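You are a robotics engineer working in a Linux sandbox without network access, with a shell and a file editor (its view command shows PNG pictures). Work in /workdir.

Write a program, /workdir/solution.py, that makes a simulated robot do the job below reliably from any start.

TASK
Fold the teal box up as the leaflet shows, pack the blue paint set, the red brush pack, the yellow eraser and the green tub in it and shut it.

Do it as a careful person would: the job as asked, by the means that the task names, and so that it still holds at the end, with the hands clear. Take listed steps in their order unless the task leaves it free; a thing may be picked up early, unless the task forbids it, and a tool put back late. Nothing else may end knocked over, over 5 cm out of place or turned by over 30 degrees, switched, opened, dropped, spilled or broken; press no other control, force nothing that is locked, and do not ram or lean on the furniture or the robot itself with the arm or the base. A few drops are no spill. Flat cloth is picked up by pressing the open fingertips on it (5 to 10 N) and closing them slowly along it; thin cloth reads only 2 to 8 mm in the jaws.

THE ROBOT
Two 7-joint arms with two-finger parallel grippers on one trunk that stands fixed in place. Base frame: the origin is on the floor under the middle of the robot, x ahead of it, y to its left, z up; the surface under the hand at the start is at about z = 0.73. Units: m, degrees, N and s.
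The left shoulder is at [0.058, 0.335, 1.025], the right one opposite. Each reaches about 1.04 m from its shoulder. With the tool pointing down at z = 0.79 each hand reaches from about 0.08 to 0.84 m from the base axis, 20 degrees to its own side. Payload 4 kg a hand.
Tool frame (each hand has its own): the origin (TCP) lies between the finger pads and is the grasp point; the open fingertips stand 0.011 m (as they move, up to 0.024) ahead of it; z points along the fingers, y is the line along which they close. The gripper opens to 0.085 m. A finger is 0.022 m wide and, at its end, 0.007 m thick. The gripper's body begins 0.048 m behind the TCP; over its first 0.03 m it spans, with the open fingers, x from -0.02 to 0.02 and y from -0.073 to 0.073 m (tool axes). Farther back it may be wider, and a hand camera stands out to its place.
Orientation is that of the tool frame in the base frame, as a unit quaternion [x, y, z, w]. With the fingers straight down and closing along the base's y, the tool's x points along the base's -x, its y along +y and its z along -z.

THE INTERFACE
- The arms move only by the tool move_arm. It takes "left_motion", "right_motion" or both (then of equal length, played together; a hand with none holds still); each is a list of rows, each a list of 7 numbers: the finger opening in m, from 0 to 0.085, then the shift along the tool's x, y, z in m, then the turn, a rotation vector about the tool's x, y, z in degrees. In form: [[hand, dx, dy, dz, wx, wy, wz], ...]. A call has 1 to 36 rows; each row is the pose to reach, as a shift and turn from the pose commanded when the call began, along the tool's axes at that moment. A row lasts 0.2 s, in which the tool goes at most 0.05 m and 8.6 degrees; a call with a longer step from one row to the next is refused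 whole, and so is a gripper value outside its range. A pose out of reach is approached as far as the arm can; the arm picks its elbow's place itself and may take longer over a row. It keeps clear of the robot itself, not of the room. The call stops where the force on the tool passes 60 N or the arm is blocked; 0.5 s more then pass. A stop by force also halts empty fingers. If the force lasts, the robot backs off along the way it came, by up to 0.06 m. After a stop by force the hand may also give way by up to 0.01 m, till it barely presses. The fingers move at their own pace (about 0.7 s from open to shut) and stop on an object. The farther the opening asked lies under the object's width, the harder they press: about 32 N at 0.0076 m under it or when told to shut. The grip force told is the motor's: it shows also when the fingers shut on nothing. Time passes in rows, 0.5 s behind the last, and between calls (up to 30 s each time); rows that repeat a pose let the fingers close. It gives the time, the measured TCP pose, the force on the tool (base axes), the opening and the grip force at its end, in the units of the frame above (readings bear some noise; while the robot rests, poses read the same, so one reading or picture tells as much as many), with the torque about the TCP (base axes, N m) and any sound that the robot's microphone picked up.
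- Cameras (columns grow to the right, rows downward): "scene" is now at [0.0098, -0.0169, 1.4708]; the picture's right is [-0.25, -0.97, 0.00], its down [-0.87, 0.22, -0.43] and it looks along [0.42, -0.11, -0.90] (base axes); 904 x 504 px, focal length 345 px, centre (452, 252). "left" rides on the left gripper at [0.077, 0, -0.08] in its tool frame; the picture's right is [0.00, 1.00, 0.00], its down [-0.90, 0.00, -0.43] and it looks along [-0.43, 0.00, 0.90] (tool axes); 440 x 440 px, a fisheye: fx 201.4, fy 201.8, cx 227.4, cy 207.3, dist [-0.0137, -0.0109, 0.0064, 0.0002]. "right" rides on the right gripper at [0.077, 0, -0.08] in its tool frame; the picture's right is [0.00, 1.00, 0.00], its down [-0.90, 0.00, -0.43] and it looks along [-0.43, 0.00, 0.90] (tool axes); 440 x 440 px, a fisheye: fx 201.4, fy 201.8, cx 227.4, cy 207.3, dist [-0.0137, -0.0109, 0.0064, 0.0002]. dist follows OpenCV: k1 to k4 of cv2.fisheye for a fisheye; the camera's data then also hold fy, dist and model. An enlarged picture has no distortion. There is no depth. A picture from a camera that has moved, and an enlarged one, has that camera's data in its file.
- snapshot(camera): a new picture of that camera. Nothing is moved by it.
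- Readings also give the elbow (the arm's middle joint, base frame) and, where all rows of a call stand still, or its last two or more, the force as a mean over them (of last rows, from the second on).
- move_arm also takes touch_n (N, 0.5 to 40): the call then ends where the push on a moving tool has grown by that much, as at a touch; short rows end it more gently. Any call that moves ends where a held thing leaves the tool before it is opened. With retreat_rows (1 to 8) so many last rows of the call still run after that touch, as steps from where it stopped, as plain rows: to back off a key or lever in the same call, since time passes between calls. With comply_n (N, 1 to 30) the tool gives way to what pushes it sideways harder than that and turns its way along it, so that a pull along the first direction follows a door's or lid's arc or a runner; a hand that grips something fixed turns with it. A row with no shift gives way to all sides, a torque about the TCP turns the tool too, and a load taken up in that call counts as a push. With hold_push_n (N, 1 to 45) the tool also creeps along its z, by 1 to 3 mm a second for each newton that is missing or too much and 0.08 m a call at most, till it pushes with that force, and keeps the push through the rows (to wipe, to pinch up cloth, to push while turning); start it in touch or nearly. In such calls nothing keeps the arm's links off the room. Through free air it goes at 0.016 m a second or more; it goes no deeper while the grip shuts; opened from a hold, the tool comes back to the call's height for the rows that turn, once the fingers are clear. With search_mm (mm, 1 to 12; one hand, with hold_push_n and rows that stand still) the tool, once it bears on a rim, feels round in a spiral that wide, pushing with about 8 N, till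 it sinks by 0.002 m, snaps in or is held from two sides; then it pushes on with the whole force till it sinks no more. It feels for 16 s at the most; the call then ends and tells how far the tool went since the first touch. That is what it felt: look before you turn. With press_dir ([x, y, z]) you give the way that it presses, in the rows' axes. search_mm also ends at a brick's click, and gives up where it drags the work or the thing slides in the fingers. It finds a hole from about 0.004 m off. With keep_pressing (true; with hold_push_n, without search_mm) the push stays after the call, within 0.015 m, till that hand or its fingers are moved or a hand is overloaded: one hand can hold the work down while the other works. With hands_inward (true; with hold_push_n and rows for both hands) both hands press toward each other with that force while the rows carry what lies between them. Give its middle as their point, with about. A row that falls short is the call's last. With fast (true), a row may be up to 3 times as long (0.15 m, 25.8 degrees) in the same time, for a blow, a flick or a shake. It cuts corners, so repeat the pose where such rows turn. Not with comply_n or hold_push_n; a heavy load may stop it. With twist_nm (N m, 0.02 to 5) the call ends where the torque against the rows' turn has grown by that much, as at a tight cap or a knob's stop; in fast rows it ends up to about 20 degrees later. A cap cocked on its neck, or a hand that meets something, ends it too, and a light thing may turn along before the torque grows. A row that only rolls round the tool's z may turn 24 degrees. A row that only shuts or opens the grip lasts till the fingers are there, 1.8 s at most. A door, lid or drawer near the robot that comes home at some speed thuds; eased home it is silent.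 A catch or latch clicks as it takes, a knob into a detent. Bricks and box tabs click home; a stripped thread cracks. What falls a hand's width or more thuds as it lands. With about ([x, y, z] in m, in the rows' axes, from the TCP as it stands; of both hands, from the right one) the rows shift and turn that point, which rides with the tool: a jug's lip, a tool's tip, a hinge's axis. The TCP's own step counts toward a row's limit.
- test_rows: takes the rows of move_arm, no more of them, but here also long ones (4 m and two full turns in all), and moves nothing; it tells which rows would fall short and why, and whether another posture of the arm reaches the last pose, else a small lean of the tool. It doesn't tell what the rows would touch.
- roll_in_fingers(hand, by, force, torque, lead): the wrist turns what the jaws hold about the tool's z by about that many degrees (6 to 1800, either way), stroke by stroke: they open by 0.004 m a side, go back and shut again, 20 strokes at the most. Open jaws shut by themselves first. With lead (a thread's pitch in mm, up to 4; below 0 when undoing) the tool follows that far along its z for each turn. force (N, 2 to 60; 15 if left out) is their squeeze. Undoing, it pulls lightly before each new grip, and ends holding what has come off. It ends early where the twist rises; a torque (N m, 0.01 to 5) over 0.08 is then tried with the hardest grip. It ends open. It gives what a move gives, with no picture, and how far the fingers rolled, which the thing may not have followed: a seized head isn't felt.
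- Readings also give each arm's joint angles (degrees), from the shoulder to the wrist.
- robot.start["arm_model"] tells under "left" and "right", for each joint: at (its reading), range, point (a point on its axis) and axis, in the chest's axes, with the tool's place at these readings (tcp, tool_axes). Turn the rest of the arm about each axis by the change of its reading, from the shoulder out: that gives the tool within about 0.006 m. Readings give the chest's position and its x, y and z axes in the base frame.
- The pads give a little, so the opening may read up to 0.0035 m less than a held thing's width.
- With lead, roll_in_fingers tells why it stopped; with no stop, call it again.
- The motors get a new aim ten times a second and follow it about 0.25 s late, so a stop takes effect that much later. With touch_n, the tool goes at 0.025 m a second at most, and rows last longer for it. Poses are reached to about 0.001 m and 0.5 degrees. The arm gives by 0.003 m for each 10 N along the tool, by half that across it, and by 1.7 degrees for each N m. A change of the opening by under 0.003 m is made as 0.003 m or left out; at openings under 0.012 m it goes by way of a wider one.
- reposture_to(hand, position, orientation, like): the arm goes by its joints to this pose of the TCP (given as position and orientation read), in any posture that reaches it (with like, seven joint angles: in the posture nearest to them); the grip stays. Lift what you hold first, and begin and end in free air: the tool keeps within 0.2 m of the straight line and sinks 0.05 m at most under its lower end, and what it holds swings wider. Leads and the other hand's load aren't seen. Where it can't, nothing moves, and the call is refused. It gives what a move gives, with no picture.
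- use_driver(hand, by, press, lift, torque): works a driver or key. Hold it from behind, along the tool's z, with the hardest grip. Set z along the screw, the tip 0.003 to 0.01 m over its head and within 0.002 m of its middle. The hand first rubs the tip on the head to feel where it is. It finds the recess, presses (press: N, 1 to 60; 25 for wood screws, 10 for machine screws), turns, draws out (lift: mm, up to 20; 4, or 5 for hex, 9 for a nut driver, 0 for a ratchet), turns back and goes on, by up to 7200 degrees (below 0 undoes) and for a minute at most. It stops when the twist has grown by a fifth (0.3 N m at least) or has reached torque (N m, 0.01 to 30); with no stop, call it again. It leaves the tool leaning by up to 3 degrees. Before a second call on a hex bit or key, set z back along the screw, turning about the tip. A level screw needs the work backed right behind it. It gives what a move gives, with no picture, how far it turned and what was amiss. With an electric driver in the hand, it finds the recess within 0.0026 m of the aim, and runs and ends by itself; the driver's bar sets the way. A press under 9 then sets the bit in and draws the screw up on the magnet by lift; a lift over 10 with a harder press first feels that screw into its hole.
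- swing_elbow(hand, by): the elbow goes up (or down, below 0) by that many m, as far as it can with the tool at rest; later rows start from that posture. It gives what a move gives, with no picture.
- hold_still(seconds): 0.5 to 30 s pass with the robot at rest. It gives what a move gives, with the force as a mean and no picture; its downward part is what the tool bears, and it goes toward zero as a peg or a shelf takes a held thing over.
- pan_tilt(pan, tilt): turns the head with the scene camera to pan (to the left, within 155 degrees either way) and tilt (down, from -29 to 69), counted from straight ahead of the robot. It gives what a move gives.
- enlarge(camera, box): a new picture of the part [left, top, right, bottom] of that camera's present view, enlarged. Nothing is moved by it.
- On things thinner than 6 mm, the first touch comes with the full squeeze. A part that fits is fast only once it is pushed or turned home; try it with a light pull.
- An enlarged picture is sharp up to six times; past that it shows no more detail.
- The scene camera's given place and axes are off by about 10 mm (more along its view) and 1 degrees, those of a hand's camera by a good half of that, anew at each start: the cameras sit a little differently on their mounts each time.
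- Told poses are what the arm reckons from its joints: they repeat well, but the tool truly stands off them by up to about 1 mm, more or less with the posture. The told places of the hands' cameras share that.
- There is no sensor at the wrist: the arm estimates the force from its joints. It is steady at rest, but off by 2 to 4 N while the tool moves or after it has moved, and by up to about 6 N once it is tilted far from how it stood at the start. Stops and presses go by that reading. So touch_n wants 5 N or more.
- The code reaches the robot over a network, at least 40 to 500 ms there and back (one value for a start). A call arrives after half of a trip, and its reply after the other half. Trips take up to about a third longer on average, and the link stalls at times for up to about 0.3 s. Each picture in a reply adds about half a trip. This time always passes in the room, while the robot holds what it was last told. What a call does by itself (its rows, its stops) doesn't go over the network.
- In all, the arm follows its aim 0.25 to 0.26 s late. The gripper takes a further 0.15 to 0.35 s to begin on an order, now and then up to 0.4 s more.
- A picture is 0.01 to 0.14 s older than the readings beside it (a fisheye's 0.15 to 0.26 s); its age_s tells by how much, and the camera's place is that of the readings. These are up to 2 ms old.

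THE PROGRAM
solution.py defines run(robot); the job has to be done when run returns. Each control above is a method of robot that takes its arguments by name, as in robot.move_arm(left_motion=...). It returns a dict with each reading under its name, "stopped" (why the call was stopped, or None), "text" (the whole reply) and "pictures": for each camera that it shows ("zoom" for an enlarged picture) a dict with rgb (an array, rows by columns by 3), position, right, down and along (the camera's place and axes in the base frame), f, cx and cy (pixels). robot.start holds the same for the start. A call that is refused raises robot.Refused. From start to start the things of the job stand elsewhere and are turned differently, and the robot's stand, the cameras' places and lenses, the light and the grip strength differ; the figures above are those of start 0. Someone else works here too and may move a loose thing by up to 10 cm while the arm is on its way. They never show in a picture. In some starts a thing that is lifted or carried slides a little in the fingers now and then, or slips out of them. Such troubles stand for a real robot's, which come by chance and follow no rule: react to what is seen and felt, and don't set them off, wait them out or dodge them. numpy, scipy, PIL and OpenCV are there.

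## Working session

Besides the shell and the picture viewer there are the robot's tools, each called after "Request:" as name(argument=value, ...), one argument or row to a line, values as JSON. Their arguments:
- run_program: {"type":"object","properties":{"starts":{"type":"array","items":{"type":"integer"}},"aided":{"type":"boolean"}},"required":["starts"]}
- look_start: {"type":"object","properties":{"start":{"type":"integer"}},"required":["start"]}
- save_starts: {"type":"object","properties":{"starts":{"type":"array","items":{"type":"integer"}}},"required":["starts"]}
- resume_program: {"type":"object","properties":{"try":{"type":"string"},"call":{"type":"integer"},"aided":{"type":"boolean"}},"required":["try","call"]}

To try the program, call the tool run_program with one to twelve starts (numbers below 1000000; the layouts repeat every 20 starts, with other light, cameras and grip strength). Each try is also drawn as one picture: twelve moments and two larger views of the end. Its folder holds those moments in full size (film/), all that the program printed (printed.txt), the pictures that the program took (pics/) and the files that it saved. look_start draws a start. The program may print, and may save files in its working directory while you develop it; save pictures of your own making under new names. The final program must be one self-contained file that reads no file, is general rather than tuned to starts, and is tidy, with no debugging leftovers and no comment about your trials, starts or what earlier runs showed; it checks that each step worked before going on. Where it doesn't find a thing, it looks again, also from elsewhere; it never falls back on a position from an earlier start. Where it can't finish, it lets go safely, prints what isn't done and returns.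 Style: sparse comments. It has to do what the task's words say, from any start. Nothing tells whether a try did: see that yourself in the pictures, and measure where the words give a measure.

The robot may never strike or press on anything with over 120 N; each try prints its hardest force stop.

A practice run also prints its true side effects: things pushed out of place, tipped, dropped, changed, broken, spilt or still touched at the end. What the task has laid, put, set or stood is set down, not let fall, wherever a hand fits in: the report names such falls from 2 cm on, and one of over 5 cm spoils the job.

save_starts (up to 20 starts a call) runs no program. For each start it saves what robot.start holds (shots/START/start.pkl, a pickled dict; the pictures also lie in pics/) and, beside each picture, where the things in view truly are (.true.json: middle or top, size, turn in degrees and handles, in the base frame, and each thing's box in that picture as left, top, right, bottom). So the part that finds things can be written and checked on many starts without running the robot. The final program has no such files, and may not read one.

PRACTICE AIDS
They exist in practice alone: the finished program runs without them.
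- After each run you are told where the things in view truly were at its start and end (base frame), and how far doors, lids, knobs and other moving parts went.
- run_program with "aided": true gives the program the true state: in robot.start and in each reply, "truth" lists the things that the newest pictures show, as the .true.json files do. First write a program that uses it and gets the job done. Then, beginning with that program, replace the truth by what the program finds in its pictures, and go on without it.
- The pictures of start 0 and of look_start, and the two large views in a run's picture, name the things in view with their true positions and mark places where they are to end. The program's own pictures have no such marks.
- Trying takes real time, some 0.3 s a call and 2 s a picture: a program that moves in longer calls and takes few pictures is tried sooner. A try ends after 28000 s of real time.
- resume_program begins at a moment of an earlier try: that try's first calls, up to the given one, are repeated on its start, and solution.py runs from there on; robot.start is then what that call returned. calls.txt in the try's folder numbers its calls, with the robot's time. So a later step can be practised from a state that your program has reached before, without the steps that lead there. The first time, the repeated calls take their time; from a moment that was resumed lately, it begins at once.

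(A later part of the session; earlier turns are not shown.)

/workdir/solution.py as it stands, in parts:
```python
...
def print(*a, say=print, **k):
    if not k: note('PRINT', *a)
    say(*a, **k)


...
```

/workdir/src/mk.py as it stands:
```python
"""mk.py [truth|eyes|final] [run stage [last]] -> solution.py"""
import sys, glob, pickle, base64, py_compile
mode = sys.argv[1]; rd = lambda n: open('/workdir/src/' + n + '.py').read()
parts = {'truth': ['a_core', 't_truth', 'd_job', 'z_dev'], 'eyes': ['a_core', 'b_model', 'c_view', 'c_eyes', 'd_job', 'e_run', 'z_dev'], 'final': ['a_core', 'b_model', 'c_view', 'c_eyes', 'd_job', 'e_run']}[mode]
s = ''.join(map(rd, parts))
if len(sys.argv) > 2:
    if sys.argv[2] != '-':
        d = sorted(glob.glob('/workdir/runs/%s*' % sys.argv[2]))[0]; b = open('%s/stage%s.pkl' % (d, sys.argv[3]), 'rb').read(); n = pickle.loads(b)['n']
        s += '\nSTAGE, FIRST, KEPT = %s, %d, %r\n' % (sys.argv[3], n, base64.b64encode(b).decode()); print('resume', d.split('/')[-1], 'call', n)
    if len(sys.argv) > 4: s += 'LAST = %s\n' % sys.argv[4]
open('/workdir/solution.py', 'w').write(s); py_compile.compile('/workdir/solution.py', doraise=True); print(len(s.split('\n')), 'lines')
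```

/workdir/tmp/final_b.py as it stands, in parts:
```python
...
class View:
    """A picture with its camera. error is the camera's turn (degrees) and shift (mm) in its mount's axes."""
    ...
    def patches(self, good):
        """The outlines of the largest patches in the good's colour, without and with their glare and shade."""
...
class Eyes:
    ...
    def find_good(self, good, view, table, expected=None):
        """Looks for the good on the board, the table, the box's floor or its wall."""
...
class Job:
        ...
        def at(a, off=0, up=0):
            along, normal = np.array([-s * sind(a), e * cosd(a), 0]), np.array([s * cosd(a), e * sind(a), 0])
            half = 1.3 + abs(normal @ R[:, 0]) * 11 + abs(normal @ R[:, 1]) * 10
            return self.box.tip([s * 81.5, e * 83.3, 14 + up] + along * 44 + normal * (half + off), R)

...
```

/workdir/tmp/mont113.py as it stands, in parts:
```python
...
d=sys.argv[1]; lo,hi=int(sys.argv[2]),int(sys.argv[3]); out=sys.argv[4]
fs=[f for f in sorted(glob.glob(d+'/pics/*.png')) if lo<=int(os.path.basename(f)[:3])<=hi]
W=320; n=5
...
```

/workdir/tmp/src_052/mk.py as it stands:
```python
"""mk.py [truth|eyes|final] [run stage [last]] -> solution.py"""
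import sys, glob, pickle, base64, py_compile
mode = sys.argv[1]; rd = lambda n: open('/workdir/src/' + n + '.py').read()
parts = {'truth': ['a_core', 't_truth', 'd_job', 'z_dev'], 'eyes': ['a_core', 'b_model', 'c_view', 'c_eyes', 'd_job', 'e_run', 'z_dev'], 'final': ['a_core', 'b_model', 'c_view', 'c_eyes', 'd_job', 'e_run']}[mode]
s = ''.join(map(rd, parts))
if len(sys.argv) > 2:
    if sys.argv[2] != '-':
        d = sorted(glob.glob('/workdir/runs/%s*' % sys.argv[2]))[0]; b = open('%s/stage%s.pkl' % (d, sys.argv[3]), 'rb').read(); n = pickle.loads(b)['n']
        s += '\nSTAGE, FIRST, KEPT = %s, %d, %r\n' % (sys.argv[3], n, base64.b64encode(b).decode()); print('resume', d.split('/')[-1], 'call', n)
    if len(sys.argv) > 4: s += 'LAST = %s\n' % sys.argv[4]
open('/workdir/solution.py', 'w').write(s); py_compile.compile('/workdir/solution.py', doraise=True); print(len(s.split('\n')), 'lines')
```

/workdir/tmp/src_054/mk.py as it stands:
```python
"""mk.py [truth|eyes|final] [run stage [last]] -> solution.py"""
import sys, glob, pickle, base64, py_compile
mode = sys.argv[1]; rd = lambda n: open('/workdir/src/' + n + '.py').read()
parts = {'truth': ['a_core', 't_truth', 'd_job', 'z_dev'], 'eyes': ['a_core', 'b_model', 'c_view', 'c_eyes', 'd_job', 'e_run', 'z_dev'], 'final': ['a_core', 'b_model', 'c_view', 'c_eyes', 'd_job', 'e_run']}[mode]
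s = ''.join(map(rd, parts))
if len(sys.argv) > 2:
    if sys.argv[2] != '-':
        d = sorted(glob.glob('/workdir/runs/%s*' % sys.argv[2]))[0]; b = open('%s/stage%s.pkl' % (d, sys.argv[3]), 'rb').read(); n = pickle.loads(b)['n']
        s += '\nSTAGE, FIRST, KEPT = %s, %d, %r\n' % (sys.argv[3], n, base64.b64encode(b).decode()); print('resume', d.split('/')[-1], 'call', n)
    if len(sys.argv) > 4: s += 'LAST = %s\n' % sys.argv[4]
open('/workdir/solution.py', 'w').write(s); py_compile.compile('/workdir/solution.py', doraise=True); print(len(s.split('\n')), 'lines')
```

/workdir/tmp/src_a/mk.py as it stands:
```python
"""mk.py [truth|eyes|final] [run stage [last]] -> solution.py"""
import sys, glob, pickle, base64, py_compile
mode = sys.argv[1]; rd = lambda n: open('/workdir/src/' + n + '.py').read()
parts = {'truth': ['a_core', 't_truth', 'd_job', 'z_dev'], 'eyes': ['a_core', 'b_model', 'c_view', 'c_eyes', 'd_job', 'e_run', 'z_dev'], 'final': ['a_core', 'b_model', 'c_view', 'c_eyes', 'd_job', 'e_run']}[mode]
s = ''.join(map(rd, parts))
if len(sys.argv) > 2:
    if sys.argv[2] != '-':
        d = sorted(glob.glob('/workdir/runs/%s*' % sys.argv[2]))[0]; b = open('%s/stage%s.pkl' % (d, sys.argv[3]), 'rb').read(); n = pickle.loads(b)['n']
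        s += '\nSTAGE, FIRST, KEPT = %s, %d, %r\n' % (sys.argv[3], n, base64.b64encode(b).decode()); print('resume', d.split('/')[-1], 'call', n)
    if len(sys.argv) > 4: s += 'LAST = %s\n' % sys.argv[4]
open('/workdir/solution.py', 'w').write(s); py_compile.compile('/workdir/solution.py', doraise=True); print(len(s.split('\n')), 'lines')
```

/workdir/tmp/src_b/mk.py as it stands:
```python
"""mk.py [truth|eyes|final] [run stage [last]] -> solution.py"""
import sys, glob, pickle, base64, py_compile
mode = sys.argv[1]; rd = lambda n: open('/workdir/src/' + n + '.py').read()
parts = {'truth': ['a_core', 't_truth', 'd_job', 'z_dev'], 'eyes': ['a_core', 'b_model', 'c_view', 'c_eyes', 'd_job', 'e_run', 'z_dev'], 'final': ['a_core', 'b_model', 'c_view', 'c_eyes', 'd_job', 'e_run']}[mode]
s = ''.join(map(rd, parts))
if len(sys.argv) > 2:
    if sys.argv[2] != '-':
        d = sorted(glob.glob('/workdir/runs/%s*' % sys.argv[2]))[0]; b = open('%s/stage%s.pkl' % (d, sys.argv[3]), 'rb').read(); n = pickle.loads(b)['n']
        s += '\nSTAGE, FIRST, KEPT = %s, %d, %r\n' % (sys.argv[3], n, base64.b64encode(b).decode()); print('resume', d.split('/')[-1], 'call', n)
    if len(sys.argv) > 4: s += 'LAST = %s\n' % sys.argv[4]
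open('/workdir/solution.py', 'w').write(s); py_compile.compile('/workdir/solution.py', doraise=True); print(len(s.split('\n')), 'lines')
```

```bash
cd /workdir && ls runs | tail -40 | tr '\n' ' ' && cat > tmp/t45.py <<'E'
import sys,json,glob,os,numpy as np,importlib.util
from PIL import Image
from multiprocessing import Pool
def load(n,p):
    sp=importlib.util.spec_from_file_location(n,p); m=importlib.util.module_from_spec(sp); sp.loader.exec_module(m); return m
A=load('A','/workdir/tmp/final_b.py'); B=load('B','/workdir/solution.py')
def pic(f):
    j=json.load(open(f[:-4]+'.json')); p={k:(np.array(v) if isinstance(v,list) and k!='dist' else v) for k,v in j.items()}
    p['rgb']=np.array(Image.open(f).convert('RGB')); return p
def one(d):
    out=[];n=0
    fs=[f for f in sorted(glob.glob(d+'/pics/*.png')) if int(os.path.basename(f)[:3])>215 and ('left' in f or 'zoom' in f)]
    for f in fs:
        p=pic(f); va,vb=A.View(p,np.zeros(6)),B.View(p,np.zeros(6))
        for ga,gb in zip(A.GOODS,B.GOODS):
            ha,hb=list(va.patches(ga)),list(vb.patches(gb)); n+=1
            if len(ha)==len(hb) and all(a.shape==b.shape and np.abs(a-b).max()==0 for a,b in zip(ha,hb)): continue
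            a,b=A.Eyes(None).find_good(ga,va,0.73),B.Eyes(None).find_good(gb,vb,0.73)
            if a is None and b is None: continue
            if a is None or b is None or np.linalg.norm(a.at.o-b.at.o)>0.002 or a.size!=b.size:
                t=lambda s: s and (s.at.o.round(3).tolist(),s.size,round(float(s.misfit),1))
                out.append((os.path.basename(d),os.path.basename(f),ga.name,t(a),t(b)))
    return n,out
ds=[d for d in sorted(glob.glob('/workdir/runs/0*_start1[0-9][0-9]'))]
with Pool(4) as P: R=P.map(one,ds,1)
print(len(ds),sum(r[0] for r in R))
for r in R:
    for x in r[1]: print(*x)
E
time OMP_NUM_THREADS=1 python3 tmp/t45.py > tmp/t45.txt; wc -l tmp/t45.txt; head -70 tmp/t45.txt
```

```text
065_start32 066_start32 067_start32 068_start22 068_start37 068_start48 068_start49 068_start52 068_start67 069_start47 070_start100 070_start101 070_start103 070_start105 070_start110 070_start111 071_start102 071_start104 071_start106 071_start107 071_start108 071_start109 071_start112 072_start113 072_start114 072_start115 072_start116 072_start117 072_start118 072_start119 073_start37 074_start37 075_start37 076_start37 077_start113 077_start114 077_start120 077_start121 077_start122 077_start123 93 tmp/t45.txt
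26 5004
070_start101 342_zoom.png yellow eraser None ([0.479, -0.149, 0.733], (44, 18, 34), 2.2)
070_start103 330_zoom.png yellow eraser None ([0.468, -0.158, 0.733], (44, 18, 34), 3.8)
070_start105 367_zoom.png blue paint set ([0.406, -0.135, 0.733], (112, 52, 21), 3.1) ([0.404, -0.137, 0.733], (112, 52, 21), 2.8)
070_start105 385_zoom.png blue paint set ([0.405, -0.135, 0.733], (112, 52, 21), 2.9) ([0.404, -0.137, 0.733], (112, 52, 21), 2.8)
070_start111 359_zoom.png blue paint set ([0.501, -0.211, 0.733], (112, 52, 21), 2.1) ([0.499, -0.211, 0.733], (112, 52, 21), 1.5)
071_start108 359_zoom.png yellow eraser None ([0.467, -0.162, 0.733], (44, 18, 34), 3.6)
072_start113 296_zoom.png yellow eraser ([0.611, 0.263, 0.73], (34, 44, 18), 2.4) ([0.596, 0.257, 0.742], (34, 44, 18), 0.3)
072_start113 303_zoom.png yellow eraser ([0.611, 0.263, 0.73], (34, 44, 18), 2.0) ([0.597, 0.257, 0.742], (34, 44, 18), 0.3)
072_start113 311_zoom.png yellow eraser ([0.611, 0.263, 0.73], (34, 44, 18), 2.4) ([0.596, 0.257, 0.742], (34, 44, 18), 0.3)
072_start113 318_zoom.png yellow eraser ([0.611, 0.263, 0.73], (34, 44, 18), 2.2) ([0.597, 0.257, 0.742], (34, 44, 18), 0.3)
072_start113 325_zoom.png yellow eraser ([0.611, 0.263, 0.73], (34, 44, 18), 2.2) ([0.597, 0.257, 0.742], (34, 44, 18), 0.3)
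072_start113 332_zoom.png yellow eraser ([0.611, 0.262, 0.73], (34, 44, 18), 2.2) ([0.597, 0.256, 0.742], (34, 44, 18), 0.4)
072_start113 340_zoom.png yellow eraser ([0.611, 0.262, 0.73], (34, 44, 18), 2.1) ([0.597, 0.256, 0.742], (34, 44, 18), 0.4)
072_start113 347_zoom.png yellow eraser ([0.611, 0.262, 0.73], (34, 44, 18), 1.8) ([0.597, 0.256, 0.742], (34, 44, 18), 0.3)
072_start113 360_zoom.png yellow eraser ([0.608, 0.261, 0.73], (34, 44, 18), 1.0) ([0.597, 0.256, 0.742], (34, 44, 18), 0.4)
072_start113 370_zoom.png yellow eraser ([0.611, 0.262, 0.73], (34, 44, 18), 2.4) ([0.597, 0.256, 0.742], (34, 44, 18), 0.3)
072_start113 379_zoom.png yellow eraser ([0.611, 0.262, 0.73], (34, 44, 18), 2.1) ([0.597, 0.256, 0.742], (34, 44, 18), 0.3)
072_start113 388_zoom.png yellow eraser ([0.611, 0.262, 0.73], (34, 44, 18), 2.2) ([0.597, 0.256, 0.742], (34, 44, 18), 0.3)
072_start113 398_zoom.png yellow eraser ([0.611, 0.262, 0.73], (34, 44, 18), 2.0) ([0.597, 0.256, 0.742], (34, 44, 18), 0.3)
072_start113 407_zoom.png yellow eraser ([0.611, 0.262, 0.73], (34, 44, 18), 2.2) ([0.597, 0.256, 0.742], (34, 44, 18), 0.3)
072_start113 417_zoom.png yellow eraser ([0.61, 0.262, 0.73], (34, 44, 18), 2.2) ([0.597, 0.256, 0.742], (34, 44, 18), 0.4)
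072_start113 426_zoom.png yellow eraser ([0.61, 0.262, 0.73], (34, 44, 18), 2.4) ([0.596, 0.256, 0.742], (34, 44, 18), 0.4)
072_start113 445_zoom.png yellow eraser ([0.609, 0.262, 0.73], (34, 44, 18), 1.8) ([0.597, 0.256, 0.742], (34, 44, 18), 0.3)
072_start113 448_zoom.png yellow eraser ([0.61, 0.262, 0.73], (34, 44, 18), 2.2) ([0.597, 0.256, 0.742], (34, 44, 18), 0.3)
072_start113 465_zoom.png yellow eraser ([0.611, 0.262, 0.73], (34, 44, 18), 2.2) ([0.597, 0.256, 0.742], (34, 44, 18), 0.3)
072_start114 359_zoom.png blue paint set None ([0.477, -0.212, 0.733], (112, 52, 21), 3.7)
072_start114 415_zoom.png blue paint set ([0.473, -0.212, 0.733], (112, 52, 21), 0.7) ([0.471, -0.211, 0.733], (112, 52, 21), 0.4)
072_start117 345_zoom.png yellow eraser ([0.475, -0.16, 0.733], (34, 44, 18), 3.1) ([0.474, -0.154, 0.733], (34, 44, 18), 2.7)
072_start118 288_left.png yellow eraser ([0.648, 0.154, 0.73], (34, 44, 18), 0.9) ([0.641, 0.17, 0.742], (34, 44, 18), 0.5)
072_start118 305_left.png yellow eraser ([0.646, 0.158, 0.73], (34, 44, 18), 1.9) ([0.644, 0.171, 0.742], (34, 44, 18), 1.6)
072_start118 345_zoom.png blue paint set ([0.47, -0.145, 0.733], (112, 52, 21), 2.4) ([0.468, -0.145, 0.733], (112, 52, 21), 2.3)
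072_start119 327_zoom.png blue paint set ([0.468, -0.209, 0.733], (112, 52, 21), 3.9) ([0.468, -0.205, 0.733], (112, 52, 21), 3.9)
077_start113 297_zoom.png yellow eraser ([0.611, 0.263, 0.73], (34, 44, 18), 2.2) ([0.597, 0.257, 0.742], (34, 44, 18), 0.2)
077_start113 315_zoom.png yellow eraser ([0.612, 0.263, 0.73], (34, 44, 18), 2.2) ([0.597, 0.256, 0.742], (34, 44, 18), 0.3)
077_start113 332_zoom.png yellow eraser ([0.612, 0.262, 0.73], (34, 44, 18), 2.0) ([0.597, 0.257, 0.742], (34, 44, 18), 0.3)
077_start113 345_zoom.png yellow eraser ([0.556, 0.174, 0.73], (34, 44, 18), 2.1) ([0.543, 0.171, 0.742], (34, 44, 18), 0.3)
077_start113 359_zoom.png yellow eraser None ([0.445, -0.088, 0.73], (44, 18, 34), 1.4)
077_start113 360_zoom.png yellow eraser None ([0.445, -0.088, 0.73], (44, 18, 34), 1.5)
077_start113 363_left.png yellow eraser None ([0.433, -0.072, 0.73], (44, 18, 34), 2.8)
077_start113 366_left.png yellow eraser ([0.421, -0.09, 0.733], (34, 44, 18), 2.8) ([0.433, -0.075, 0.733], (44, 18, 34), 2.1)
077_start113 372_left.png yellow eraser None ([0.433, -0.072, 0.73], (44, 18, 34), 1.7)
077_start113 374_zoom.png yellow eraser None ([0.445, -0.088, 0.73], (44, 18, 34), 1.4)
077_start113 381_zoom.png yellow eraser None ([0.444, -0.077, 0.73], (44, 18, 34), 1.4)
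077_start113 383_zoom.png yellow eraser None ([0.444, -0.077, 0.73], (44, 18, 34), 1.4)
077_start113 384_zoom.png yellow eraser None ([0.444, -0.077, 0.73], (44, 18, 34), 1.4)
077_start113 387_left.png yellow eraser None ([0.432, -0.061, 0.73], (44, 18, 34), 2.5)
077_start113 390_left.png yellow eraser None ([0.43, -0.063, 0.73], (44, 18, 34), 1.9)
077_start113 393_left.png yellow eraser None ([0.428, -0.074, 0.733], (34, 44, 18), 1.7)
077_start113 396_left.png yellow eraser None ([0.419, -0.074, 0.73], (34, 44, 18), 2.0)
077_start113 398_zoom.png yellow eraser None ([0.444, -0.077, 0.73], (44, 18, 34), 1.4)
077_start113 406_zoom.png yellow eraser None ([0.444, -0.076, 0.73], (44, 18, 34), 1.4)
077_start113 411_zoom.png yellow eraser None ([0.444, -0.076, 0.73], (44, 18, 34), 1.4)
077_start113 412_zoom.png yellow eraser None ([0.444, -0.076, 0.73], (44, 18, 34), 1.3)
077_start113 415_left.png yellow eraser None ([0.432, -0.06, 0.73], (44, 18, 34), 2.4)
077_start113 418_left.png yellow eraser None ([0.43, -0.062, 0.73], (44, 18, 34), 1.8)
077_start113 421_left.png yellow eraser None ([0.427, -0.073, 0.733], (34, 44, 18), 1.6)
077_start113 424_left.png yellow eraser None ([0.419, -0.074, 0.73], (34, 44, 18), 1.9)
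077_start113 431_zoom.png yellow eraser None ([0.444, -0.076, 0.73], (44, 18, 34), 1.4)
077_start113 432_zoom.png yellow eraser None ([0.444, -0.076, 0.73], (44, 18, 34), 1.4)
077_start113 435_left.png yellow eraser None ([0.432, -0.06, 0.73], (44, 18, 34), 2.4)
077_start113 438_left.png yellow eraser None ([0.43, -0.062, 0.73], (44, 18, 34), 1.9)
077_start113 441_left.png yellow eraser None ([0.427, -0.072, 0.733], (34, 44, 18), 1.5)
077_start113 444_left.png yellow eraser None ([0.42, -0.074, 0.73], (34, 44, 18), 2.2)
077_start113 446_zoom.png yellow eraser None ([0.444, -0.076, 0.73], (44, 18, 34), 1.3)
077_start113 454_zoom.png yellow eraser None ([0.444, -0.074, 0.73], (44, 18, 34), 1.4)
077_start113 459_zoom.png yellow eraser None ([0.444, -0.074, 0.73], (44, 18, 34), 1.4)
077_start113 460_zoom.png yellow eraser None ([0.444, -0.074, 0.73], (44, 18, 34), 1.3)
077_start113 463_left.png yellow eraser None ([0.432, -0.059, 0.73], (44, 18, 34), 2.7)
077_start113 466_left.png yellow eraser None ([0.431, -0.059, 0.73], (44, 18, 34), 1.8)
real	3m18.012s
user	6m29.400s
sys	0m2.212s
```

```bash
cd /workdir && tail -n +71 tmp/t45.txt && diff -r src tmp/src_b | head -30; ls -la solution.py
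```

```text
077_start113 469_left.png yellow eraser None ([0.428, -0.071, 0.733], (34, 44, 18), 1.6)
077_start113 472_left.png yellow eraser None ([0.42, -0.07, 0.73], (34, 44, 18), 2.0)
077_start113 474_zoom.png yellow eraser None ([0.444, -0.074, 0.73], (44, 18, 34), 1.4)
077_start113 482_zoom.png yellow eraser None ([0.444, -0.073, 0.73], (44, 18, 34), 1.4)
077_start113 487_zoom.png yellow eraser None ([0.444, -0.073, 0.73], (44, 18, 34), 1.4)
077_start113 488_zoom.png yellow eraser None ([0.444, -0.073, 0.73], (44, 18, 34), 1.4)
077_start113 491_left.png yellow eraser None ([0.433, -0.058, 0.73], (44, 18, 34), 2.5)
077_start113 494_left.png yellow eraser None ([0.43, -0.058, 0.73], (44, 18, 34), 1.7)
077_start113 497_left.png yellow eraser None ([0.428, -0.066, 0.733], (34, 44, 18), 1.5)
077_start113 500_left.png yellow eraser None ([0.42, -0.071, 0.73], (34, 44, 18), 2.0)
077_start113 505_zoom.png yellow eraser None ([0.444, -0.073, 0.73], (44, 18, 34), 1.3)
077_start113 506_zoom.png yellow eraser None ([0.444, -0.073, 0.73], (44, 18, 34), 1.3)
077_start113 510_left.png yellow eraser None ([0.431, -0.058, 0.73], (44, 18, 34), 2.4)
077_start113 519_zoom.png yellow eraser None ([0.488, -0.18, 0.733], (34, 44, 18), 3.1)
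077_start114 284_left.png yellow eraser ([0.546, 0.203, 0.742], (34, 44, 18), 1.3) ([0.548, 0.203, 0.742], (34, 44, 18), 0.6)
077_start114 329_zoom.png yellow eraser ([0.498, -0.161, 0.733], (34, 44, 18), 3.8) ([0.49, -0.159, 0.733], (44, 18, 34), 3.2)
077_start120 308_left.png yellow eraser ([0.594, 0.126, 0.73], (34, 44, 18), 1.0) ([0.604, 0.131, 0.742], (34, 44, 18), 0.8)
077_start121 309_left.png yellow eraser ([0.444, 0.096, 0.73], (34, 44, 18), 2.4) ([0.444, 0.1, 0.73], (34, 44, 18), 1.9)
077_start121 344_zoom.png yellow eraser None ([0.458, -0.159, 0.733], (34, 44, 18), 2.9)
077_start122 350_zoom.png yellow eraser None ([0.448, -0.132, 0.733], (44, 18, 34), 2.5)
077_start122 378_zoom.png blue paint set ([0.446, -0.181, 0.733], (112, 52, 21), 3.1) ([0.444, -0.18, 0.733], (112, 52, 21), 2.8)
077_start122 379_zoom.png blue paint set ([0.446, -0.181, 0.733], (112, 52, 21), 3.1) ([0.444, -0.18, 0.733], (112, 52, 21), 2.8)
077_start123 347_zoom.png yellow eraser None ([0.465, -0.151, 0.733], (44, 18, 34), 3.6)
diff -r src/c_view.py tmp/src_b/c_view.py
114,115d113
<         # Shade deepens a colour and shifts its hue.
<         low = low - 5 * (s > 0.84)
-rw-r--r-- 1 agent agent 82793 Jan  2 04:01 solution.py
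```

```bash
cd /workdir && python3 src/mk.py final && cp solution.py tmp/final_c.py && python3 -m pyflakes solution.py 2>&1 | head; diff tmp/final_b.py solution.py
```

```text
1474 lines
python3.13: No module named pyflakes
434a435,436
>         # Shade deepens a colour and shifts its hue.
>         low = low - 5 * (s > 0.84)
```

Request:
run_program(
  starts=[124,125,126,127,128,129,133],
)

```text
start 124: the program ran to its end; ended at 855 s after 344 calls; force stops 0; side effects: none; picture: runs/078_start124/film.png
truly, at the start (base frame, m): teal box middle [0.392, -0.167, 0.731], turned 170.0 degrees; blue paint set middle [0.419, 0.258, 0.752], turned -42.0 degrees; teal box inside top [0.392, -0.169, 0.733], turned 170.0 degrees; red brush pack middle [0.478, 0.323, 0.751], turned -42.0 degrees; yellow eraser middle [0.323, 0.214, 0.751], turned -42.0 degrees; green tub middle [0.385, 0.157, 0.76], turned -42.0 degrees; starter box leaflet middle [0.669, -0.229, 0.863], turned -88.0 degrees; teal box left front ear middle [0.517, -0.075, 0.731], turned to -0.0 degrees (shut 90.0, open 0.0); teal box left side middle [0.497, -0.186, 0.731], turned to -0.0 degrees (shut 90.0, open 0.0); teal box front wall middle [0.411, -0.056, 0.731], turned to -0.0 degrees (shut 90.0, open 0.0); teal box wall top middle [0.416, -0.028, 0.731], turned to -0.0 degrees (shut 90.0, open 0.0); starter goods board middle [0.411, 0.249, 0.736], turned -42.0 degrees; teal box inner wall middle [0.421, 0.0, 0.731], turned to -0.0 degrees (shut 90.0, open 0.0); teal box left back ear middle [0.478, -0.296, 0.731], turned to 0.0 degrees (shut 90.0, open 0.0); teal box back wall middle [0.372, -0.277, 0.731], turned to -0.0 degrees (shut 90.0, open 0.0); teal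 box right front ear middle [0.306, -0.037, 0.731], turned to -0.0 degrees (shut 90.0, open 0.0)
truly, at the end (base frame, m): teal box middle [0.391, -0.135, 0.731], turned -169.0 degrees; blue paint set middle [0.39, -0.139, 0.743], turned 10.0 degrees; teal box inside top [0.391, -0.137, 0.733], turned -169.0 degrees; red brush pack middle [0.401, -0.193, 0.742], turned 11.0 degrees; yellow eraser middle [0.356, -0.095, 0.742], turned 12.0 degrees; green tub middle [0.413, -0.085, 0.751], turned -30.0 degrees; teal box wall top middle [0.375, -0.053, 0.782], turned to 93.1 degrees (shut 90.0, open 0.0); teal box front wall middle [0.375, -0.05, 0.757], turned to 89.5 degrees (shut 90.0, open 0.0); teal box inner wall middle [0.376, -0.057, 0.757], turned to 86.1 degrees (shut 90.0, open 0.0); teal box lid flap middle [0.377, -0.061, 0.756], turned to 86.3 degrees (shut 90.0, open 0.0); teal box right front ear middle [0.324, -0.063, 0.757], turned to 89.6 degrees (shut 90.0, open 0.0); teal box back wall middle [0.407, -0.221, 0.757], turned to 88.2 degrees (shut 90.0, open 0.0); teal box right back ear middle [0.354, -0.227, 0.757], turned to 89.5 degrees (shut 90.0, open 0.0); teal box left back ear middle [0.459, -0.207, 0.757], turned to 89.5 degrees (shut 90.0, open 0.0); teal box lid middle [0.392, -0.142, 0.78], turned to 93.6 degrees (shut 90.0, open 0.0); teal box right side middle [0.311, -0.15, 0.757], turned to 89.5 degrees (shut 90.0, open 0.0)
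truly, parts that move: teal box left front ear turns from 90 (shut) to 0 (open) degrees: -0 at the start, -30.8 to 152.4 on the way, 89.6 at the end; teal box left side turns from 90 (shut) to 0 (open) degrees: -0 at the start, -0 to 147.4 on the way, 89.5 at the end; teal box front wall turns from 90 (shut) to 0 (open) degrees: -0 at the start, -0.1 to 90.9 on the way, 89.5 at the end; teal box wall top turns from 90 (shut) to 0 (open) degrees: -0 at the start, -1.4 to 93.2 on the way, 93.1 at the end; teal box inner wall turns from 90 (shut) to 0 (open) degrees: -0 at the start, -0 to 109.6 on the way, 86.1 at the end; teal box left back ear turns from 90 (shut) to 0 (open) degrees: 0 at the start, -30.7 to 153.6 on the way, 89.5 at the end; teal box back wall turns from 90 (shut) to 0 (open) degrees: -0 at the start, -0.8 to 90.5 on the way, 88.2 at the end; teal box right front ear turns from 90 (shut) to 0 (open) degrees: -0 at the start, -27.9 to 151.5 on the way, 89.6 at the end
The box is folded, packed and shut.

start 125: the program ran to its end; ended at 866 s after 356 calls; force stops 0; side effects: none; picture: runs/078_start125/film.png
truly, at the start (base frame, m): teal box middle [0.39, -0.053, 0.731], turned 172.0 degrees; blue paint set middle [0.529, 0.292, 0.752], turned -140.0 degrees; teal box inside top [0.39, -0.055, 0.733], turned 172.0 degrees; red brush pack middle [0.586, 0.225, 0.751], turned -140.0 degrees; yellow eraser middle [0.498, 0.393, 0.751], turned -140.0 degrees; green tub middle [0.434, 0.339, 0.76], turned -140.0 degrees; starter goods board middle [0.521, 0.301, 0.736], turned -140.0 degrees; teal box front wall middle [0.406, 0.058, 0.731], turned to -0.0 degrees (shut 90.0, open 0.0); teal box wall top middle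 [0.41, 0.087, 0.731], turned to -0.0 degrees (shut 90.0, open 0.0); teal box right front ear middle [0.3, 0.073, 0.731], turned to -0.0 degrees (shut 90.0, open 0.0); teal box right side middle [0.284, -0.038, 0.731], turned to -0.0 degrees (shut 90.0, open 0.0); teal box inner wall middle [0.414, 0.115, 0.731], turned to -0.0 degrees (shut 90.0, open 0.0); teal box left front ear middle [0.512, 0.044, 0.731], turned to -0.0 degrees (shut 90.0, open 0.0); teal box left side middle [0.496, -0.068, 0.731], turned to -0.0 degrees (shut 90.0, open 0.0); teal box back wall middle [0.375, -0.164, 0.731], turned to -0.0 degrees (shut 90.0, open 0.0); teal box right back ear middle [0.269, -0.149, 0.731], turned to 0.0 degrees (shut 90.0, open 0.0)
truly, at the end (base frame, m): teal box middle [0.403, -0.16, 0.731], turned -174.0 degrees; blue paint set middle [0.404, -0.165, 0.743], turned -175.0 degrees; teal box inside top [0.403, -0.162, 0.733], turned -174.0 degrees; red brush pack middle [0.407, -0.219, 0.742], turned -175.0 degrees; yellow eraser middle [0.371, -0.116, 0.742], turned -175.0 degrees; green tub middle [0.426, -0.111, 0.751], turned -135.0 degrees; teal box wall top middle [0.395, -0.077, 0.782], turned to 91.1 degrees (shut 90.0, open 0.0); teal box front wall middle [0.395, -0.074, 0.757], turned to 89.4 degrees (shut 90.0, open 0.0); teal box inner wall middle [0.395, -0.081, 0.757], turned to 88.1 degrees (shut 90.0, open 0.0); teal box lid flap middle [0.396, -0.085, 0.758], turned to 88.9 degrees (shut 90.0, open 0.0); teal box back wall middle [0.412, -0.247, 0.757], turned to 90.0 degrees (shut 90.0, open 0.0); teal box right back ear middle [0.358, -0.249, 0.757], turned to 89.8 degrees (shut 90.0, open 0.0); teal box left back ear middle [0.464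, -0.238, 0.757], turned to 89.8 degrees (shut 90.0, open 0.0); teal box lid middle [0.404, -0.165, 0.781], turned to 91.3 degrees (shut 90.0, open 0.0); teal box left lid wing middle [0.481, -0.155, 0.761], turned to 87.9 degrees (shut 90.0, open 0.0); teal box right lid wing middle [0.326, -0.17, 0.761], turned to 87.9 degrees (shut 90.0, open 0.0)
truly, parts that move: teal box front wall turns from 90 (shut) to 0 (open) degrees: -0 at the start, -0.1 to 90.7 on the way, 89.4 at the end; teal box wall top turns from 90 (shut) to 0 (open) degrees: -0 at the start, -1.6 to 95.9 on the way, 91.1 at the end; teal box right front ear turns from 90 (shut) to 0 (open) degrees: -0 at the start, -27.9 to 152.5 on the way, 89.6 at the end; teal box right side turns from 90 (shut) to 0 (open) degrees: -0 at the start, -0 to 146.6 on the way, 89.4 at the end; teal box inner wall turns from 90 (shut) to 0 (open) degrees: -0 at the start, -0 to 108.6 on the way, 88.1 at the end; teal box left front ear turns from 90 (shut) to 0 (open) degrees: -0 at the start, -34.1 to 149.8 on the way, 89.6 at the end; teal box left side turns from 90 (shut) to 0 (open) degrees: -0 at the start, -0 to 148.3 on the way, 89.4 at the end; teal box back wall turns from 90 (shut) to 0 (open) degrees: -0 at the start, -0.9 to 90.5 on the way, 90 at the end
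The box is folded, packed and shut.

start 126: the program ran to its end; ended at 805 s after 363 calls; force stops 0; side effects: none; picture: runs/078_start126/film.png
truly, at the start (base frame, m): teal box middle [0.444, -0.288, 0.731], turned 157.0 degrees; blue paint set middle [0.425, 0.16, 0.752], turned -150.0 degrees; teal box inside top [0.443, -0.289, 0.733], turned 157.0 degrees; red brush pack middle [0.469, 0.084, 0.751], turned -150.0 degrees; yellow eraser middle [0.413, 0.265, 0.751], turned -150.0 degrees; green tub middle [0.341, 0.223, 0.76], turned -150.0 degrees; teal box front wall middle [0.488, -0.185, 0.731], turned to -0.0 degrees (shut 90.0, open 0.0); teal box wall top middle [0.5, -0.158, 0.731], turned to -0.0 degrees (shut 90.0, open 0.0); teal box inner wall middle [0.511, -0.132, 0.731], turned to -0.0 degrees (shut 90.0, open 0.0); starter goods board middle [0.419, 0.17, 0.736], turned -150.0 degrees; teal box left front ear middle [0.587, -0.227, 0.731], turned to -0.0 degrees (shut 90.0, open 0.0); teal box right front ear middle [0.39, -0.142, 0.731], turned to -0.0 degrees (shut 90.0, open 0.0); teal box left side middle [0.542, -0.33, 0.731], turned to -0.0 degrees (shut 90.0, open 0.0); teal box right side middle [0.345, -0.245, 0.731], turned to -0.0 degrees (shut 90.0, open 0.0); starter box leaflet middle [0.763, -0.068, 0.863], turned -82.0 degrees; teal box back wall middle [0.399, -0.391, 0.731], turned to -0.0 degrees (shut 90.0, open 0.0)
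truly, at the end (base frame, m): teal box middle [0.461, -0.208, 0.731], turned 178.0 degrees; blue paint set middle [0.466, -0.211, 0.743], turned 178.0 degrees; teal box inside top [0.461, -0.21, 0.733], turned 178.0 degrees; red brush pack middle [0.464, -0.266, 0.742], turned 179.0 degrees; yellow eraser middle [0.435, -0.163, 0.742], turned 178.0 degrees; green tub middle [0.493, -0.164, 0.751], turned -149.0 degrees; teal box wall top middle [0.464, -0.125, 0.782], turned to 91.9 degrees (shut 90.0, open 0.0); teal box front wall middle [0.464, -0.121, 0.757], turned to 89.4 degrees (shut 90.0, open 0.0); teal box inner wall middle [0.463, -0.128, 0.757], turned to 87.3 degrees (shut 90.0, open 0.0); teal box lid flap middle [0.463, -0.132, 0.757], turned to 87.6 degrees (shut 90.0, open 0.0); teal box right front ear middle [0.411, -0.123, 0.757], turned to 89.6 degrees (shut 90.0, open 0.0); teal box back wall middle [0.459, -0.295, 0.757], turned to 89.1 degrees (shut 90.0, open 0.0); teal box right back ear middle [0.406, -0.29, 0.757], turned to 89.6 degrees (shut 90.0, open 0.0); teal box left back ear middle [0.512, -0.293, 0.757], turned to 89.5 degrees (shut 90.0, open 0.0); teal box lid middle [0.461, -0.214, 0.78], turned to 92.4 degrees (shut 90.0, open 0.0); teal box right lid wing middle [0.384, -0.209, 0.761], turned to 87.9 degrees (shut 90.0, open 0.0)
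truly, parts that move: teal box front wall turns from 90 (shut) to 0 (open) degrees: -0 at the start, -0.1 to 90.6 on the way, 89.4 at the end; teal box wall top turns from 90 (shut) to 0 (open) degrees: -0 at the start, -1.6 to 92.2 on the way, 91.9 at the end; teal box inner wall turns from 90 (shut) to 0 (open) degrees: -0 at the start, -0 to 109.8 on the way, 87.3 at the end; teal box left front ear turns from 90 (shut) to 0 (open) degrees: -0 at the start, -31.1 to 147 on the way, 89.6 at the end; teal box right front ear turns from 90 (shut) to 0 (open) degrees: -0 at the start, -27.9 to 150.8 on the way, 89.6 at the end; teal box left side turns from 90 (shut) to 0 (open) degrees: -0 at the start, -0.2 to 147.5 on the way, 89.3 at the end; teal box right side turns from 90 (shut) to 0 (open) degrees: -0 at the start, -0 to 146.8 on the way, 89.6 at the end; teal box back wall turns from 90 (shut) to 0 (open) degrees: -0 at the start, -0.7 to 90.5 on the way, 89.1 at the end
The box is folded, packed and shut.

start 127: the program ran to its end; ended at 771 s after 342 calls; force stops 0; side effects: none; picture: runs/078_start127/film.png
truly, at the start (base frame, m): teal box middle [0.497, -0.15, 0.731], turned -171.0 degrees; blue paint set middle [0.565, 0.235, 0.752], turned -163.0 degrees; teal box inside top [0.497, -0.152, 0.733], turned -171.0 degrees; red brush pack middle [0.591, 0.151, 0.751], turned -163.0 degrees; yellow eraser middle [0.576, 0.34, 0.751], turned -163.0 degrees; green tub middle [0.496, 0.315, 0.76], turned -163.0 degrees; teal box left side middle [0.603, -0.133, 0.731], turned to -0.0 degrees (shut 90.0, open 0.0); teal box front wall middle [0.479, -0.039, 0.731], turned to -0.0 degrees (shut 90.0, open 0.0); teal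 box left front ear middle [0.585, -0.022, 0.731], turned to -0.0 degrees (shut 90.0, open 0.0); teal box wall top middle [0.475, -0.011, 0.731], turned to -0.0 degrees (shut 90.0, open 0.0); teal box inner wall middle [0.47, 0.017, 0.731], turned to -0.0 degrees (shut 90.0, open 0.0); teal box right side middle [0.391, -0.167, 0.731], turned to -0.0 degrees (shut 90.0, open 0.0); teal box back wall middle [0.515, -0.261, 0.731], turned to -0.0 degrees (shut 90.0, open 0.0); teal box right front ear middle [0.374, -0.056, 0.731], turned to -0.0 degrees (shut 90.0, open 0.0); teal box left back ear middle [0.621, -0.243, 0.731], turned to 0.0 degrees (shut 90.0, open 0.0); teal box right back ear middle [0.409, -0.278, 0.731], turned to 0.0 degrees (shut 90.0, open 0.0)
truly, at the end (base frame, m): teal box middle [0.459, -0.193, 0.731], turned 178.0 degrees; blue paint set middle [0.462, -0.198, 0.743], turned 178.0 degrees; teal box inside top [0.459, -0.195, 0.733], turned 178.0 degrees; red brush pack middle [0.457, -0.252, 0.742], turned 177.0 degrees; yellow eraser middle [0.432, -0.146, 0.742], turned 177.0 degrees; green tub middle [0.492, -0.148, 0.751], turned -165.0 degrees; teal box wall top middle [0.463, -0.11, 0.782], turned to 90.8 degrees (shut 90.0, open 0.0); teal box front wall middle [0.463, -0.107, 0.757], turned to 89.4 degrees (shut 90.0, open 0.0); teal box inner wall middle [0.462, -0.114, 0.757], turned to 88.4 degrees (shut 90.0, open 0.0); teal box lid flap middle [0.462, -0.117, 0.758], turned to 88.2 degrees (shut 90.0, open 0.0); teal box right front ear middle [0.41, -0.108, 0.757], turned to 89.6 degrees (shut 90.0, open 0.0); teal box back wall middle [0.456, -0.28, 0.757], turned to 89.5 degrees (shut 90.0, open 0.0); teal box left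 back ear middle [0.509, -0.279, 0.757], turned to 89.6 degrees (shut 90.0, open 0.0); teal box right back ear middle [0.403, -0.275, 0.757], turned to 89.6 degrees (shut 90.0, open 0.0); teal box lid middle [0.459, -0.199, 0.781], turned to 91.9 degrees (shut 90.0, open 0.0); teal box right lid wing middle [0.381, -0.193, 0.761], turned to 87.9 degrees (shut 90.0, open 0.0)
truly, parts that move: teal box left side turns from 90 (shut) to 0 (open) degrees: -0 at the start, -0 to 149 on the way, 89.3 at the end; teal box front wall turns from 90 (shut) to 0 (open) degrees: -0 at the start, -0.1 to 90.6 on the way, 89.4 at the end; teal box left front ear turns from 90 (shut) to 0 (open) degrees: -0 at the start, -37.8 to 149.4 on the way, 89.6 at the end; teal box wall top turns from 90 (shut) to 0 (open) degrees: -0 at the start, -1.5 to 96.1 on the way, 90.8 at the end; teal box inner wall turns from 90 (shut) to 0 (open) degrees: -0 at the start, -0 to 109.9 on the way, 88.4 at the end; teal box right side turns from 90 (shut) to 0 (open) degrees: -0 at the start, -0 to 146.8 on the way, 89.3 at the end; teal box back wall turns from 90 (shut) to 0 (open) degrees: -0 at the start, -0.8 to 90.5 on the way, 89.5 at the end; teal box right front ear turns from 90 (shut) to 0 (open) degrees: -0 at the start, -27.9 to 156 on the way, 89.6 at the end
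The box is folded, packed and shut.

start 128: the program ran to its end; ended at 812 s after 349 calls; force stops 0; side effects: none; picture: runs/078_start128/film.png
truly, at the start (base frame, m): teal box middle [0.465, -0.171, 0.731], turned 164.0 degrees; blue paint set middle [0.382, 0.274, 0.752], turned 95.0 degrees; teal box inside top [0.465, -0.173, 0.733], turned 164.0 degrees; red brush pack middle [0.294, 0.266, 0.751], turned 95.0 degrees; yellow eraser middle [0.482, 0.241, 0.751], turned 95.0 degrees; green tub middle [0.475, 0.325, 0.76], turned 95.0 degrees; teal box left side middle [0.568, -0.201, 0.731], turned to -0.0 degrees (shut 90.0, open 0.0); teal box front wall middle [0.496, -0.063, 0.731], turned to -0.0 degrees (shut 90.0, open 0.0); teal box left front ear middle [0.599, -0.093, 0.731], turned to -0.0 degrees (shut 90.0, open 0.0); teal box wall top middle [0.504, -0.036, 0.731], turned to -0.0 degrees (shut 90.0, open 0.0); teal box inner wall middle [0.512, -0.008, 0.731], turned to -0.0 degrees (shut 90.0, open 0.0); starter goods board middle [0.394, 0.275, 0.736], turned 95.0 degrees; teal box right side middle [0.362, -0.142, 0.731], turned to -0.0 degrees (shut 90.0, open 0.0); teal box back wall middle [0.434, -0.279, 0.731], turned to -0.0 degrees (shut 90.0, open 0.0); teal box left back ear middle [0.537, -0.308, 0.731], turned to 0.0 degrees (shut 90.0, open 0.0); teal box right front ear middle [0.394, -0.033, 0.731], turned to -0.0 degrees (shut 90.0, open 0.0)
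truly, at the end (base frame, m): teal box middle [0.453, -0.193, 0.731], turned 178.0 degrees; blue paint set middle [0.45, -0.197, 0.743], turned 178.0 degrees; teal box inside top [0.453, -0.195, 0.733], turned 178.0 degrees; red brush pack middle [0.451, -0.254, 0.742], turned -1.0 degrees; yellow eraser middle [0.427, -0.146, 0.742], turned -2.0 degrees; green tub middle [0.482, -0.148, 0.751], turned 94.0 degrees; teal box wall top middle [0.455, -0.11, 0.782], turned to 91.3 degrees (shut 90.0, open 0.0); teal box front wall middle [0.455, -0.106, 0.757], turned to 89.4 degrees (shut 90.0, open 0.0); teal box inner wall middle [0.455, -0.113, 0.757], turned to 87.9 degrees (shut 90.0, open 0.0); teal box lid flap middle [0.455, -0.117, 0.758], turned to 87.9 degrees (shut 90.0, open 0.0); teal box right front ear middle [0.403, -0.108, 0.757], turned to 89.6 degrees (shut 90.0, open 0.0); teal box back wall middle [0.451, -0.28, 0.757], turned to 89.1 degrees (shut 90.0, open 0.0); teal box right back ear middle [0.398, -0.275, 0.757], turned to 89.6 degrees (shut 90.0, open 0.0); teal box left back ear middle [0.504, -0.278, 0.757], turned to 89.6 degrees (shut 90.0, open 0.0); teal box lid middle [0.453, -0.199, 0.781], turned to 92.1 degrees (shut 90.0, open 0.0); teal box right lid wing middle [0.375, -0.194, 0.761], turned to 87.9 degrees (shut 90.0, open 0.0)
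truly, parts that move: teal box left side turns from 90 (shut) to 0 (open) degrees: -0 at the start, -0 to 149.1 on the way, 89.4 at the end; teal box front wall turns from 90 (shut) to 0 (open) degrees: -0 at the start, -0.1 to 90.6 on the way, 89.4 at the end; teal box left front ear turns from 90 (shut) to 0 (open) degrees: -0 at the start, -37.9 to 148.5 on the way, 89.6 at the end; teal box wall top turns from 90 (shut) to 0 (open) degrees: -0 at the start, -1.6 to 94.7 on the way, 91.3 at the end; teal box inner wall turns from 90 (shut) to 0 (open) degrees: -0 at the start, -0 to 109.5 on the way, 87.9 at the end; teal box right side turns from 90 (shut) to 0 (open) degrees: -0 at the start, -0 to 146.8 on the way, 89.4 at the end; teal box back wall turns from 90 (shut) to 0 (open) degrees: -0 at the start, -0.5 to 90.5 on the way, 89.1 at the end; teal box left back ear turns from 90 (shut) to 0 (open) degrees: 0 at the start, -37.8 to 154.5 on the way, 89.6 at the end
The box is folded, packed and shut.

start 129: the program ran to its end; ended at 857 s after 344 calls; force stops 0; side effects: none; picture: runs/078_start129/film.png
truly, at the start (base frame, m): teal box middle [0.501, -0.201, 0.731], turned 143.0 degrees; blue paint set middle [0.526, 0.169, 0.752], turned 68.0 degrees; teal box inside top [0.5, -0.202, 0.733], turned 143.0 degrees; red brush pack middle [0.444, 0.202, 0.751], turned 68.0 degrees; yellow eraser middle [0.6, 0.094, 0.751], turned 68.0 degrees; green tub middle [0.632, 0.172, 0.76], turned 68.0 degrees; teal box left side middle [0.586, -0.265, 0.731], turned to -0.0 degrees (shut 90.0, open 0.0); teal box front wall middle [0.568, -0.111, 0.731], turned to -0.0 degrees (shut 90.0, open 0.0); teal box right side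 middle [0.415, -0.136, 0.731], turned to 0.0 degrees (shut 90.0, open 0.0); teal box back wall middle [0.433, -0.29, 0.731], turned to -0.0 degrees (shut 90.0, open 0.0); teal box wall top middle [0.586, -0.088, 0.731], turned to -0.0 degrees (shut 90.0, open 0.0); teal box left front ear middle [0.654, -0.175, 0.731], turned to -0.0 degrees (shut 90.0, open 0.0); teal box left back ear middle [0.519, -0.354, 0.731], turned to 0.0 degrees (shut 90.0, open 0.0); teal box right front ear middle [0.483, -0.046, 0.731], turned to -0.0 degrees (shut 90.0, open 0.0); teal box right back ear middle [0.348, -0.225, 0.731], turned to 0.0 degrees (shut 90.0, open 0.0); teal box inner wall middle [0.603, -0.065, 0.731], turned to -0.0 degrees (shut 90.0, open 0.0)
truly, at the end (base frame, m): teal box middle [0.457, -0.181, 0.731], turned 178.0 degrees; blue paint set middle [0.455, -0.184, 0.743], turned -2.0 degrees; teal box inside top [0.457, -0.182, 0.733], turned 178.0 degrees; red brush pack middle [0.453, -0.24, 0.742], turned -2.0 degrees; yellow eraser middle [0.43, -0.135, 0.742], turned -2.0 degrees; green tub middle [0.487, -0.135, 0.751], turned 62.0 degrees; teal box wall top middle [0.46, -0.097, 0.783], turned to 90.2 degrees (shut 90.0, open 0.0); teal box front wall middle [0.46, -0.094, 0.757], turned to 89.4 degrees (shut 90.0, open 0.0); teal box inner wall middle [0.459, -0.101, 0.757], turned to 89.0 degrees (shut 90.0, open 0.0); teal box lid flap middle [0.459, -0.105, 0.759], turned to 88.6 degrees (shut 90.0, open 0.0); teal box right front ear middle [0.407, -0.096, 0.757], turned to 89.6 degrees (shut 90.0, open 0.0); teal box back wall middle [0.455, -0.267, 0.757], turned to 89.4 degrees (shut 90.0, open 0.0); teal box left back ear middle [0.508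, -0.265, 0.757], turned to 89.9 degrees (shut 90.0, open 0.0); teal box lid middle [0.457, -0.186, 0.781], turned to 91.5 degrees (shut 90.0, open 0.0); teal box right back ear middle [0.401, -0.262, 0.757], turned to 89.9 degrees (shut 90.0, open 0.0); teal box right lid wing middle [0.379, -0.181, 0.761], turned to 87.9 degrees (shut 90.0, open 0.0)
truly, parts that move: teal box left side turns from 90 (shut) to 0 (open) degrees: -0 at the start, -0 to 149.4 on the way, 89.3 at the end; teal box front wall turns from 90 (shut) to 0 (open) degrees: -0 at the start, -0.1 to 90.6 on the way, 89.4 at the end; teal box right side turns from 90 (shut) to 0 (open) degrees: 0 at the start, 0 to 145.9 on the way, 89.3 at the end; teal box back wall turns from 90 (shut) to 0 (open) degrees: -0 at the start, -0.9 to 90.5 on the way, 89.4 at the end; teal box wall top turns from 90 (shut) to 0 (open) degrees: -0 at the start, -1.6 to 95.3 on the way, 90.2 at the end; teal box left front ear turns from 90 (shut) to 0 (open) degrees: -0 at the start, -39.7 to 148.5 on the way, 89.6 at the end; teal box left back ear turns from 90 (shut) to 0 (open) degrees: 0 at the start, -39.6 to 153.3 on the way, 89.9 at the end; teal box right front ear turns from 90 (shut) to 0 (open) degrees: -0 at the start, -27 to 151.6 on the way, 89.6 at the end
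The box is folded, packed and shut.

start 133: the program ran to its end; ended at 824 s after 342 calls; force stops 0; side effects: none; picture: runs/078_start133/film.png
truly, at the start (base frame, m): teal box middle [0.443, -0.16, 0.731], turned 170.0 degrees; blue paint set middle [0.534, 0.166, 0.752], turned 180.0 degrees; teal box inside top [0.443, -0.161, 0.733], turned 170.0 degrees; red brush pack middle [0.533, 0.078, 0.751], turned 180.0 degrees; yellow eraser middle [0.576, 0.262, 0.751], turned 180.0 degrees; green tub middle [0.492, 0.263, 0.76], turned 180.0 degrees; teal box left front ear middle [0.568, -0.067, 0.731], turned to -0.0 degrees (shut 90.0, open 0.0); teal box front wall middle [0.462, -0.049, 0.731], turned to -0.0 degrees (shut 90.0, open 0.0); teal box left side middle [0.548, -0.178, 0.731], turned to -0.0 degrees (shut 90.0, open 0.0); teal box wall top middle [0.467, -0.021, 0.731], turned to -0.0 degrees (shut 90.0, open 0.0); teal box inner wall middle [0.472, 0.007, 0.731], turned to -0.0 degrees (shut 90.0, open 0.0); starter box leaflet middle [0.741, -0.225, 0.863], turned -93.0 degrees; teal box right front ear middle [0.357, -0.03, 0.731], turned to -0.0 degrees (shut 90.0, open 0.0); teal box left back ear middle [0.529, -0.288, 0.731], turned to 0.0 degrees (shut 90.0, open 0.0); teal box right side middle [0.337, -0.141, 0.731], turned to -0.0 degrees (shut 90.0, open 0.0); teal box back wall middle [0.423, -0.27, 0.731], turned to -0.0 degrees (shut 90.0, open 0.0)
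truly, at the end (base frame, m): teal box middle [0.45, -0.195, 0.731], turned 180.0 degrees; blue paint set middle [0.449, -0.199, 0.743], turned -180.0 degrees; teal box inside top [0.45, -0.197, 0.733], turned 180.0 degrees; red brush pack middle [0.449, -0.256, 0.742], turned -179.0 degrees; yellow eraser middle [0.423, -0.149, 0.742], turned 180.0 degrees; green tub middle [0.48, -0.149, 0.751], turned -179.0 degrees; teal box wall top middle [0.45, -0.112, 0.783], turned to 88.6 degrees (shut 90.0, open 0.0); teal box front wall middle [0.45, -0.109, 0.757], turned to 89.4 degrees (shut 90.0, open 0.0); teal box inner wall middle [0.45, -0.116, 0.758], turned to 90.6 degrees (shut 90.0, open 0.0); teal box lid flap middle [0.45, -0.119, 0.756], turned to 87.6 degrees (shut 90.0, open 0.0); teal box right front ear middle [0.398, -0.112, 0.757], turned to 89.6 degrees (shut 90.0, open 0.0); teal box back wall middle [0.45, -0.282, 0.757], turned to 89.3 degrees (shut 90.0, open 0.0); teal box left back ear middle [0.503, -0.279, 0.757], turned to 89.6 degrees (shut 90.0, open 0.0); teal box right back ear middle [0.396, -0.279, 0.757], turned to 89.6 degrees (shut 90.0, open 0.0); teal box lid middle [0.45, -0.201, 0.78], turned to 92.5 degrees (shut 90.0, open 0.0); teal box left lid wing middle [0.528, -0.199, 0.76], turned to 88.0 degrees (shut 90.0, open 0.0)
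truly, parts that move: teal box left front ear turns from 90 (shut) to 0 (open) degrees: -0 at the start, -30.3 to 150.2 on the way, 89.6 at the end; teal box front wall turns from 90 (shut) to 0 (open) degrees: -0 at the start, -1.4 to 90.8 on the way, 89.4 at the end; teal box left side turns from 90 (shut) to 0 (open) degrees: -0 at the start, -0 to 147.3 on the way, 89.3 at the end; teal box wall top turns from 90 (shut) to 0 (open) degrees: -0 at the start, -1.5 to 91.4 on the way, 88.6 at the end; teal box inner wall turns from 90 (shut) to 0 (open) degrees: -0 at the start, -0 to 109.6 on the way, 90.6 at the end; teal box right front ear turns from 90 (shut) to 0 (open) degrees: -0 at the start, -38.7 to 154.5 on the way, 89.6 at the end; teal box left back ear turns from 90 (shut) to 0 (open) degrees: 0 at the start, -30.2 to 154.8 on the way, 89.6 at the end; teal box right side turns from 90 (shut) to 0 (open) degrees: -0 at the start, -0 to 149.3 on the way, 89.3 at the end
The box is folded, packed and shut.
```

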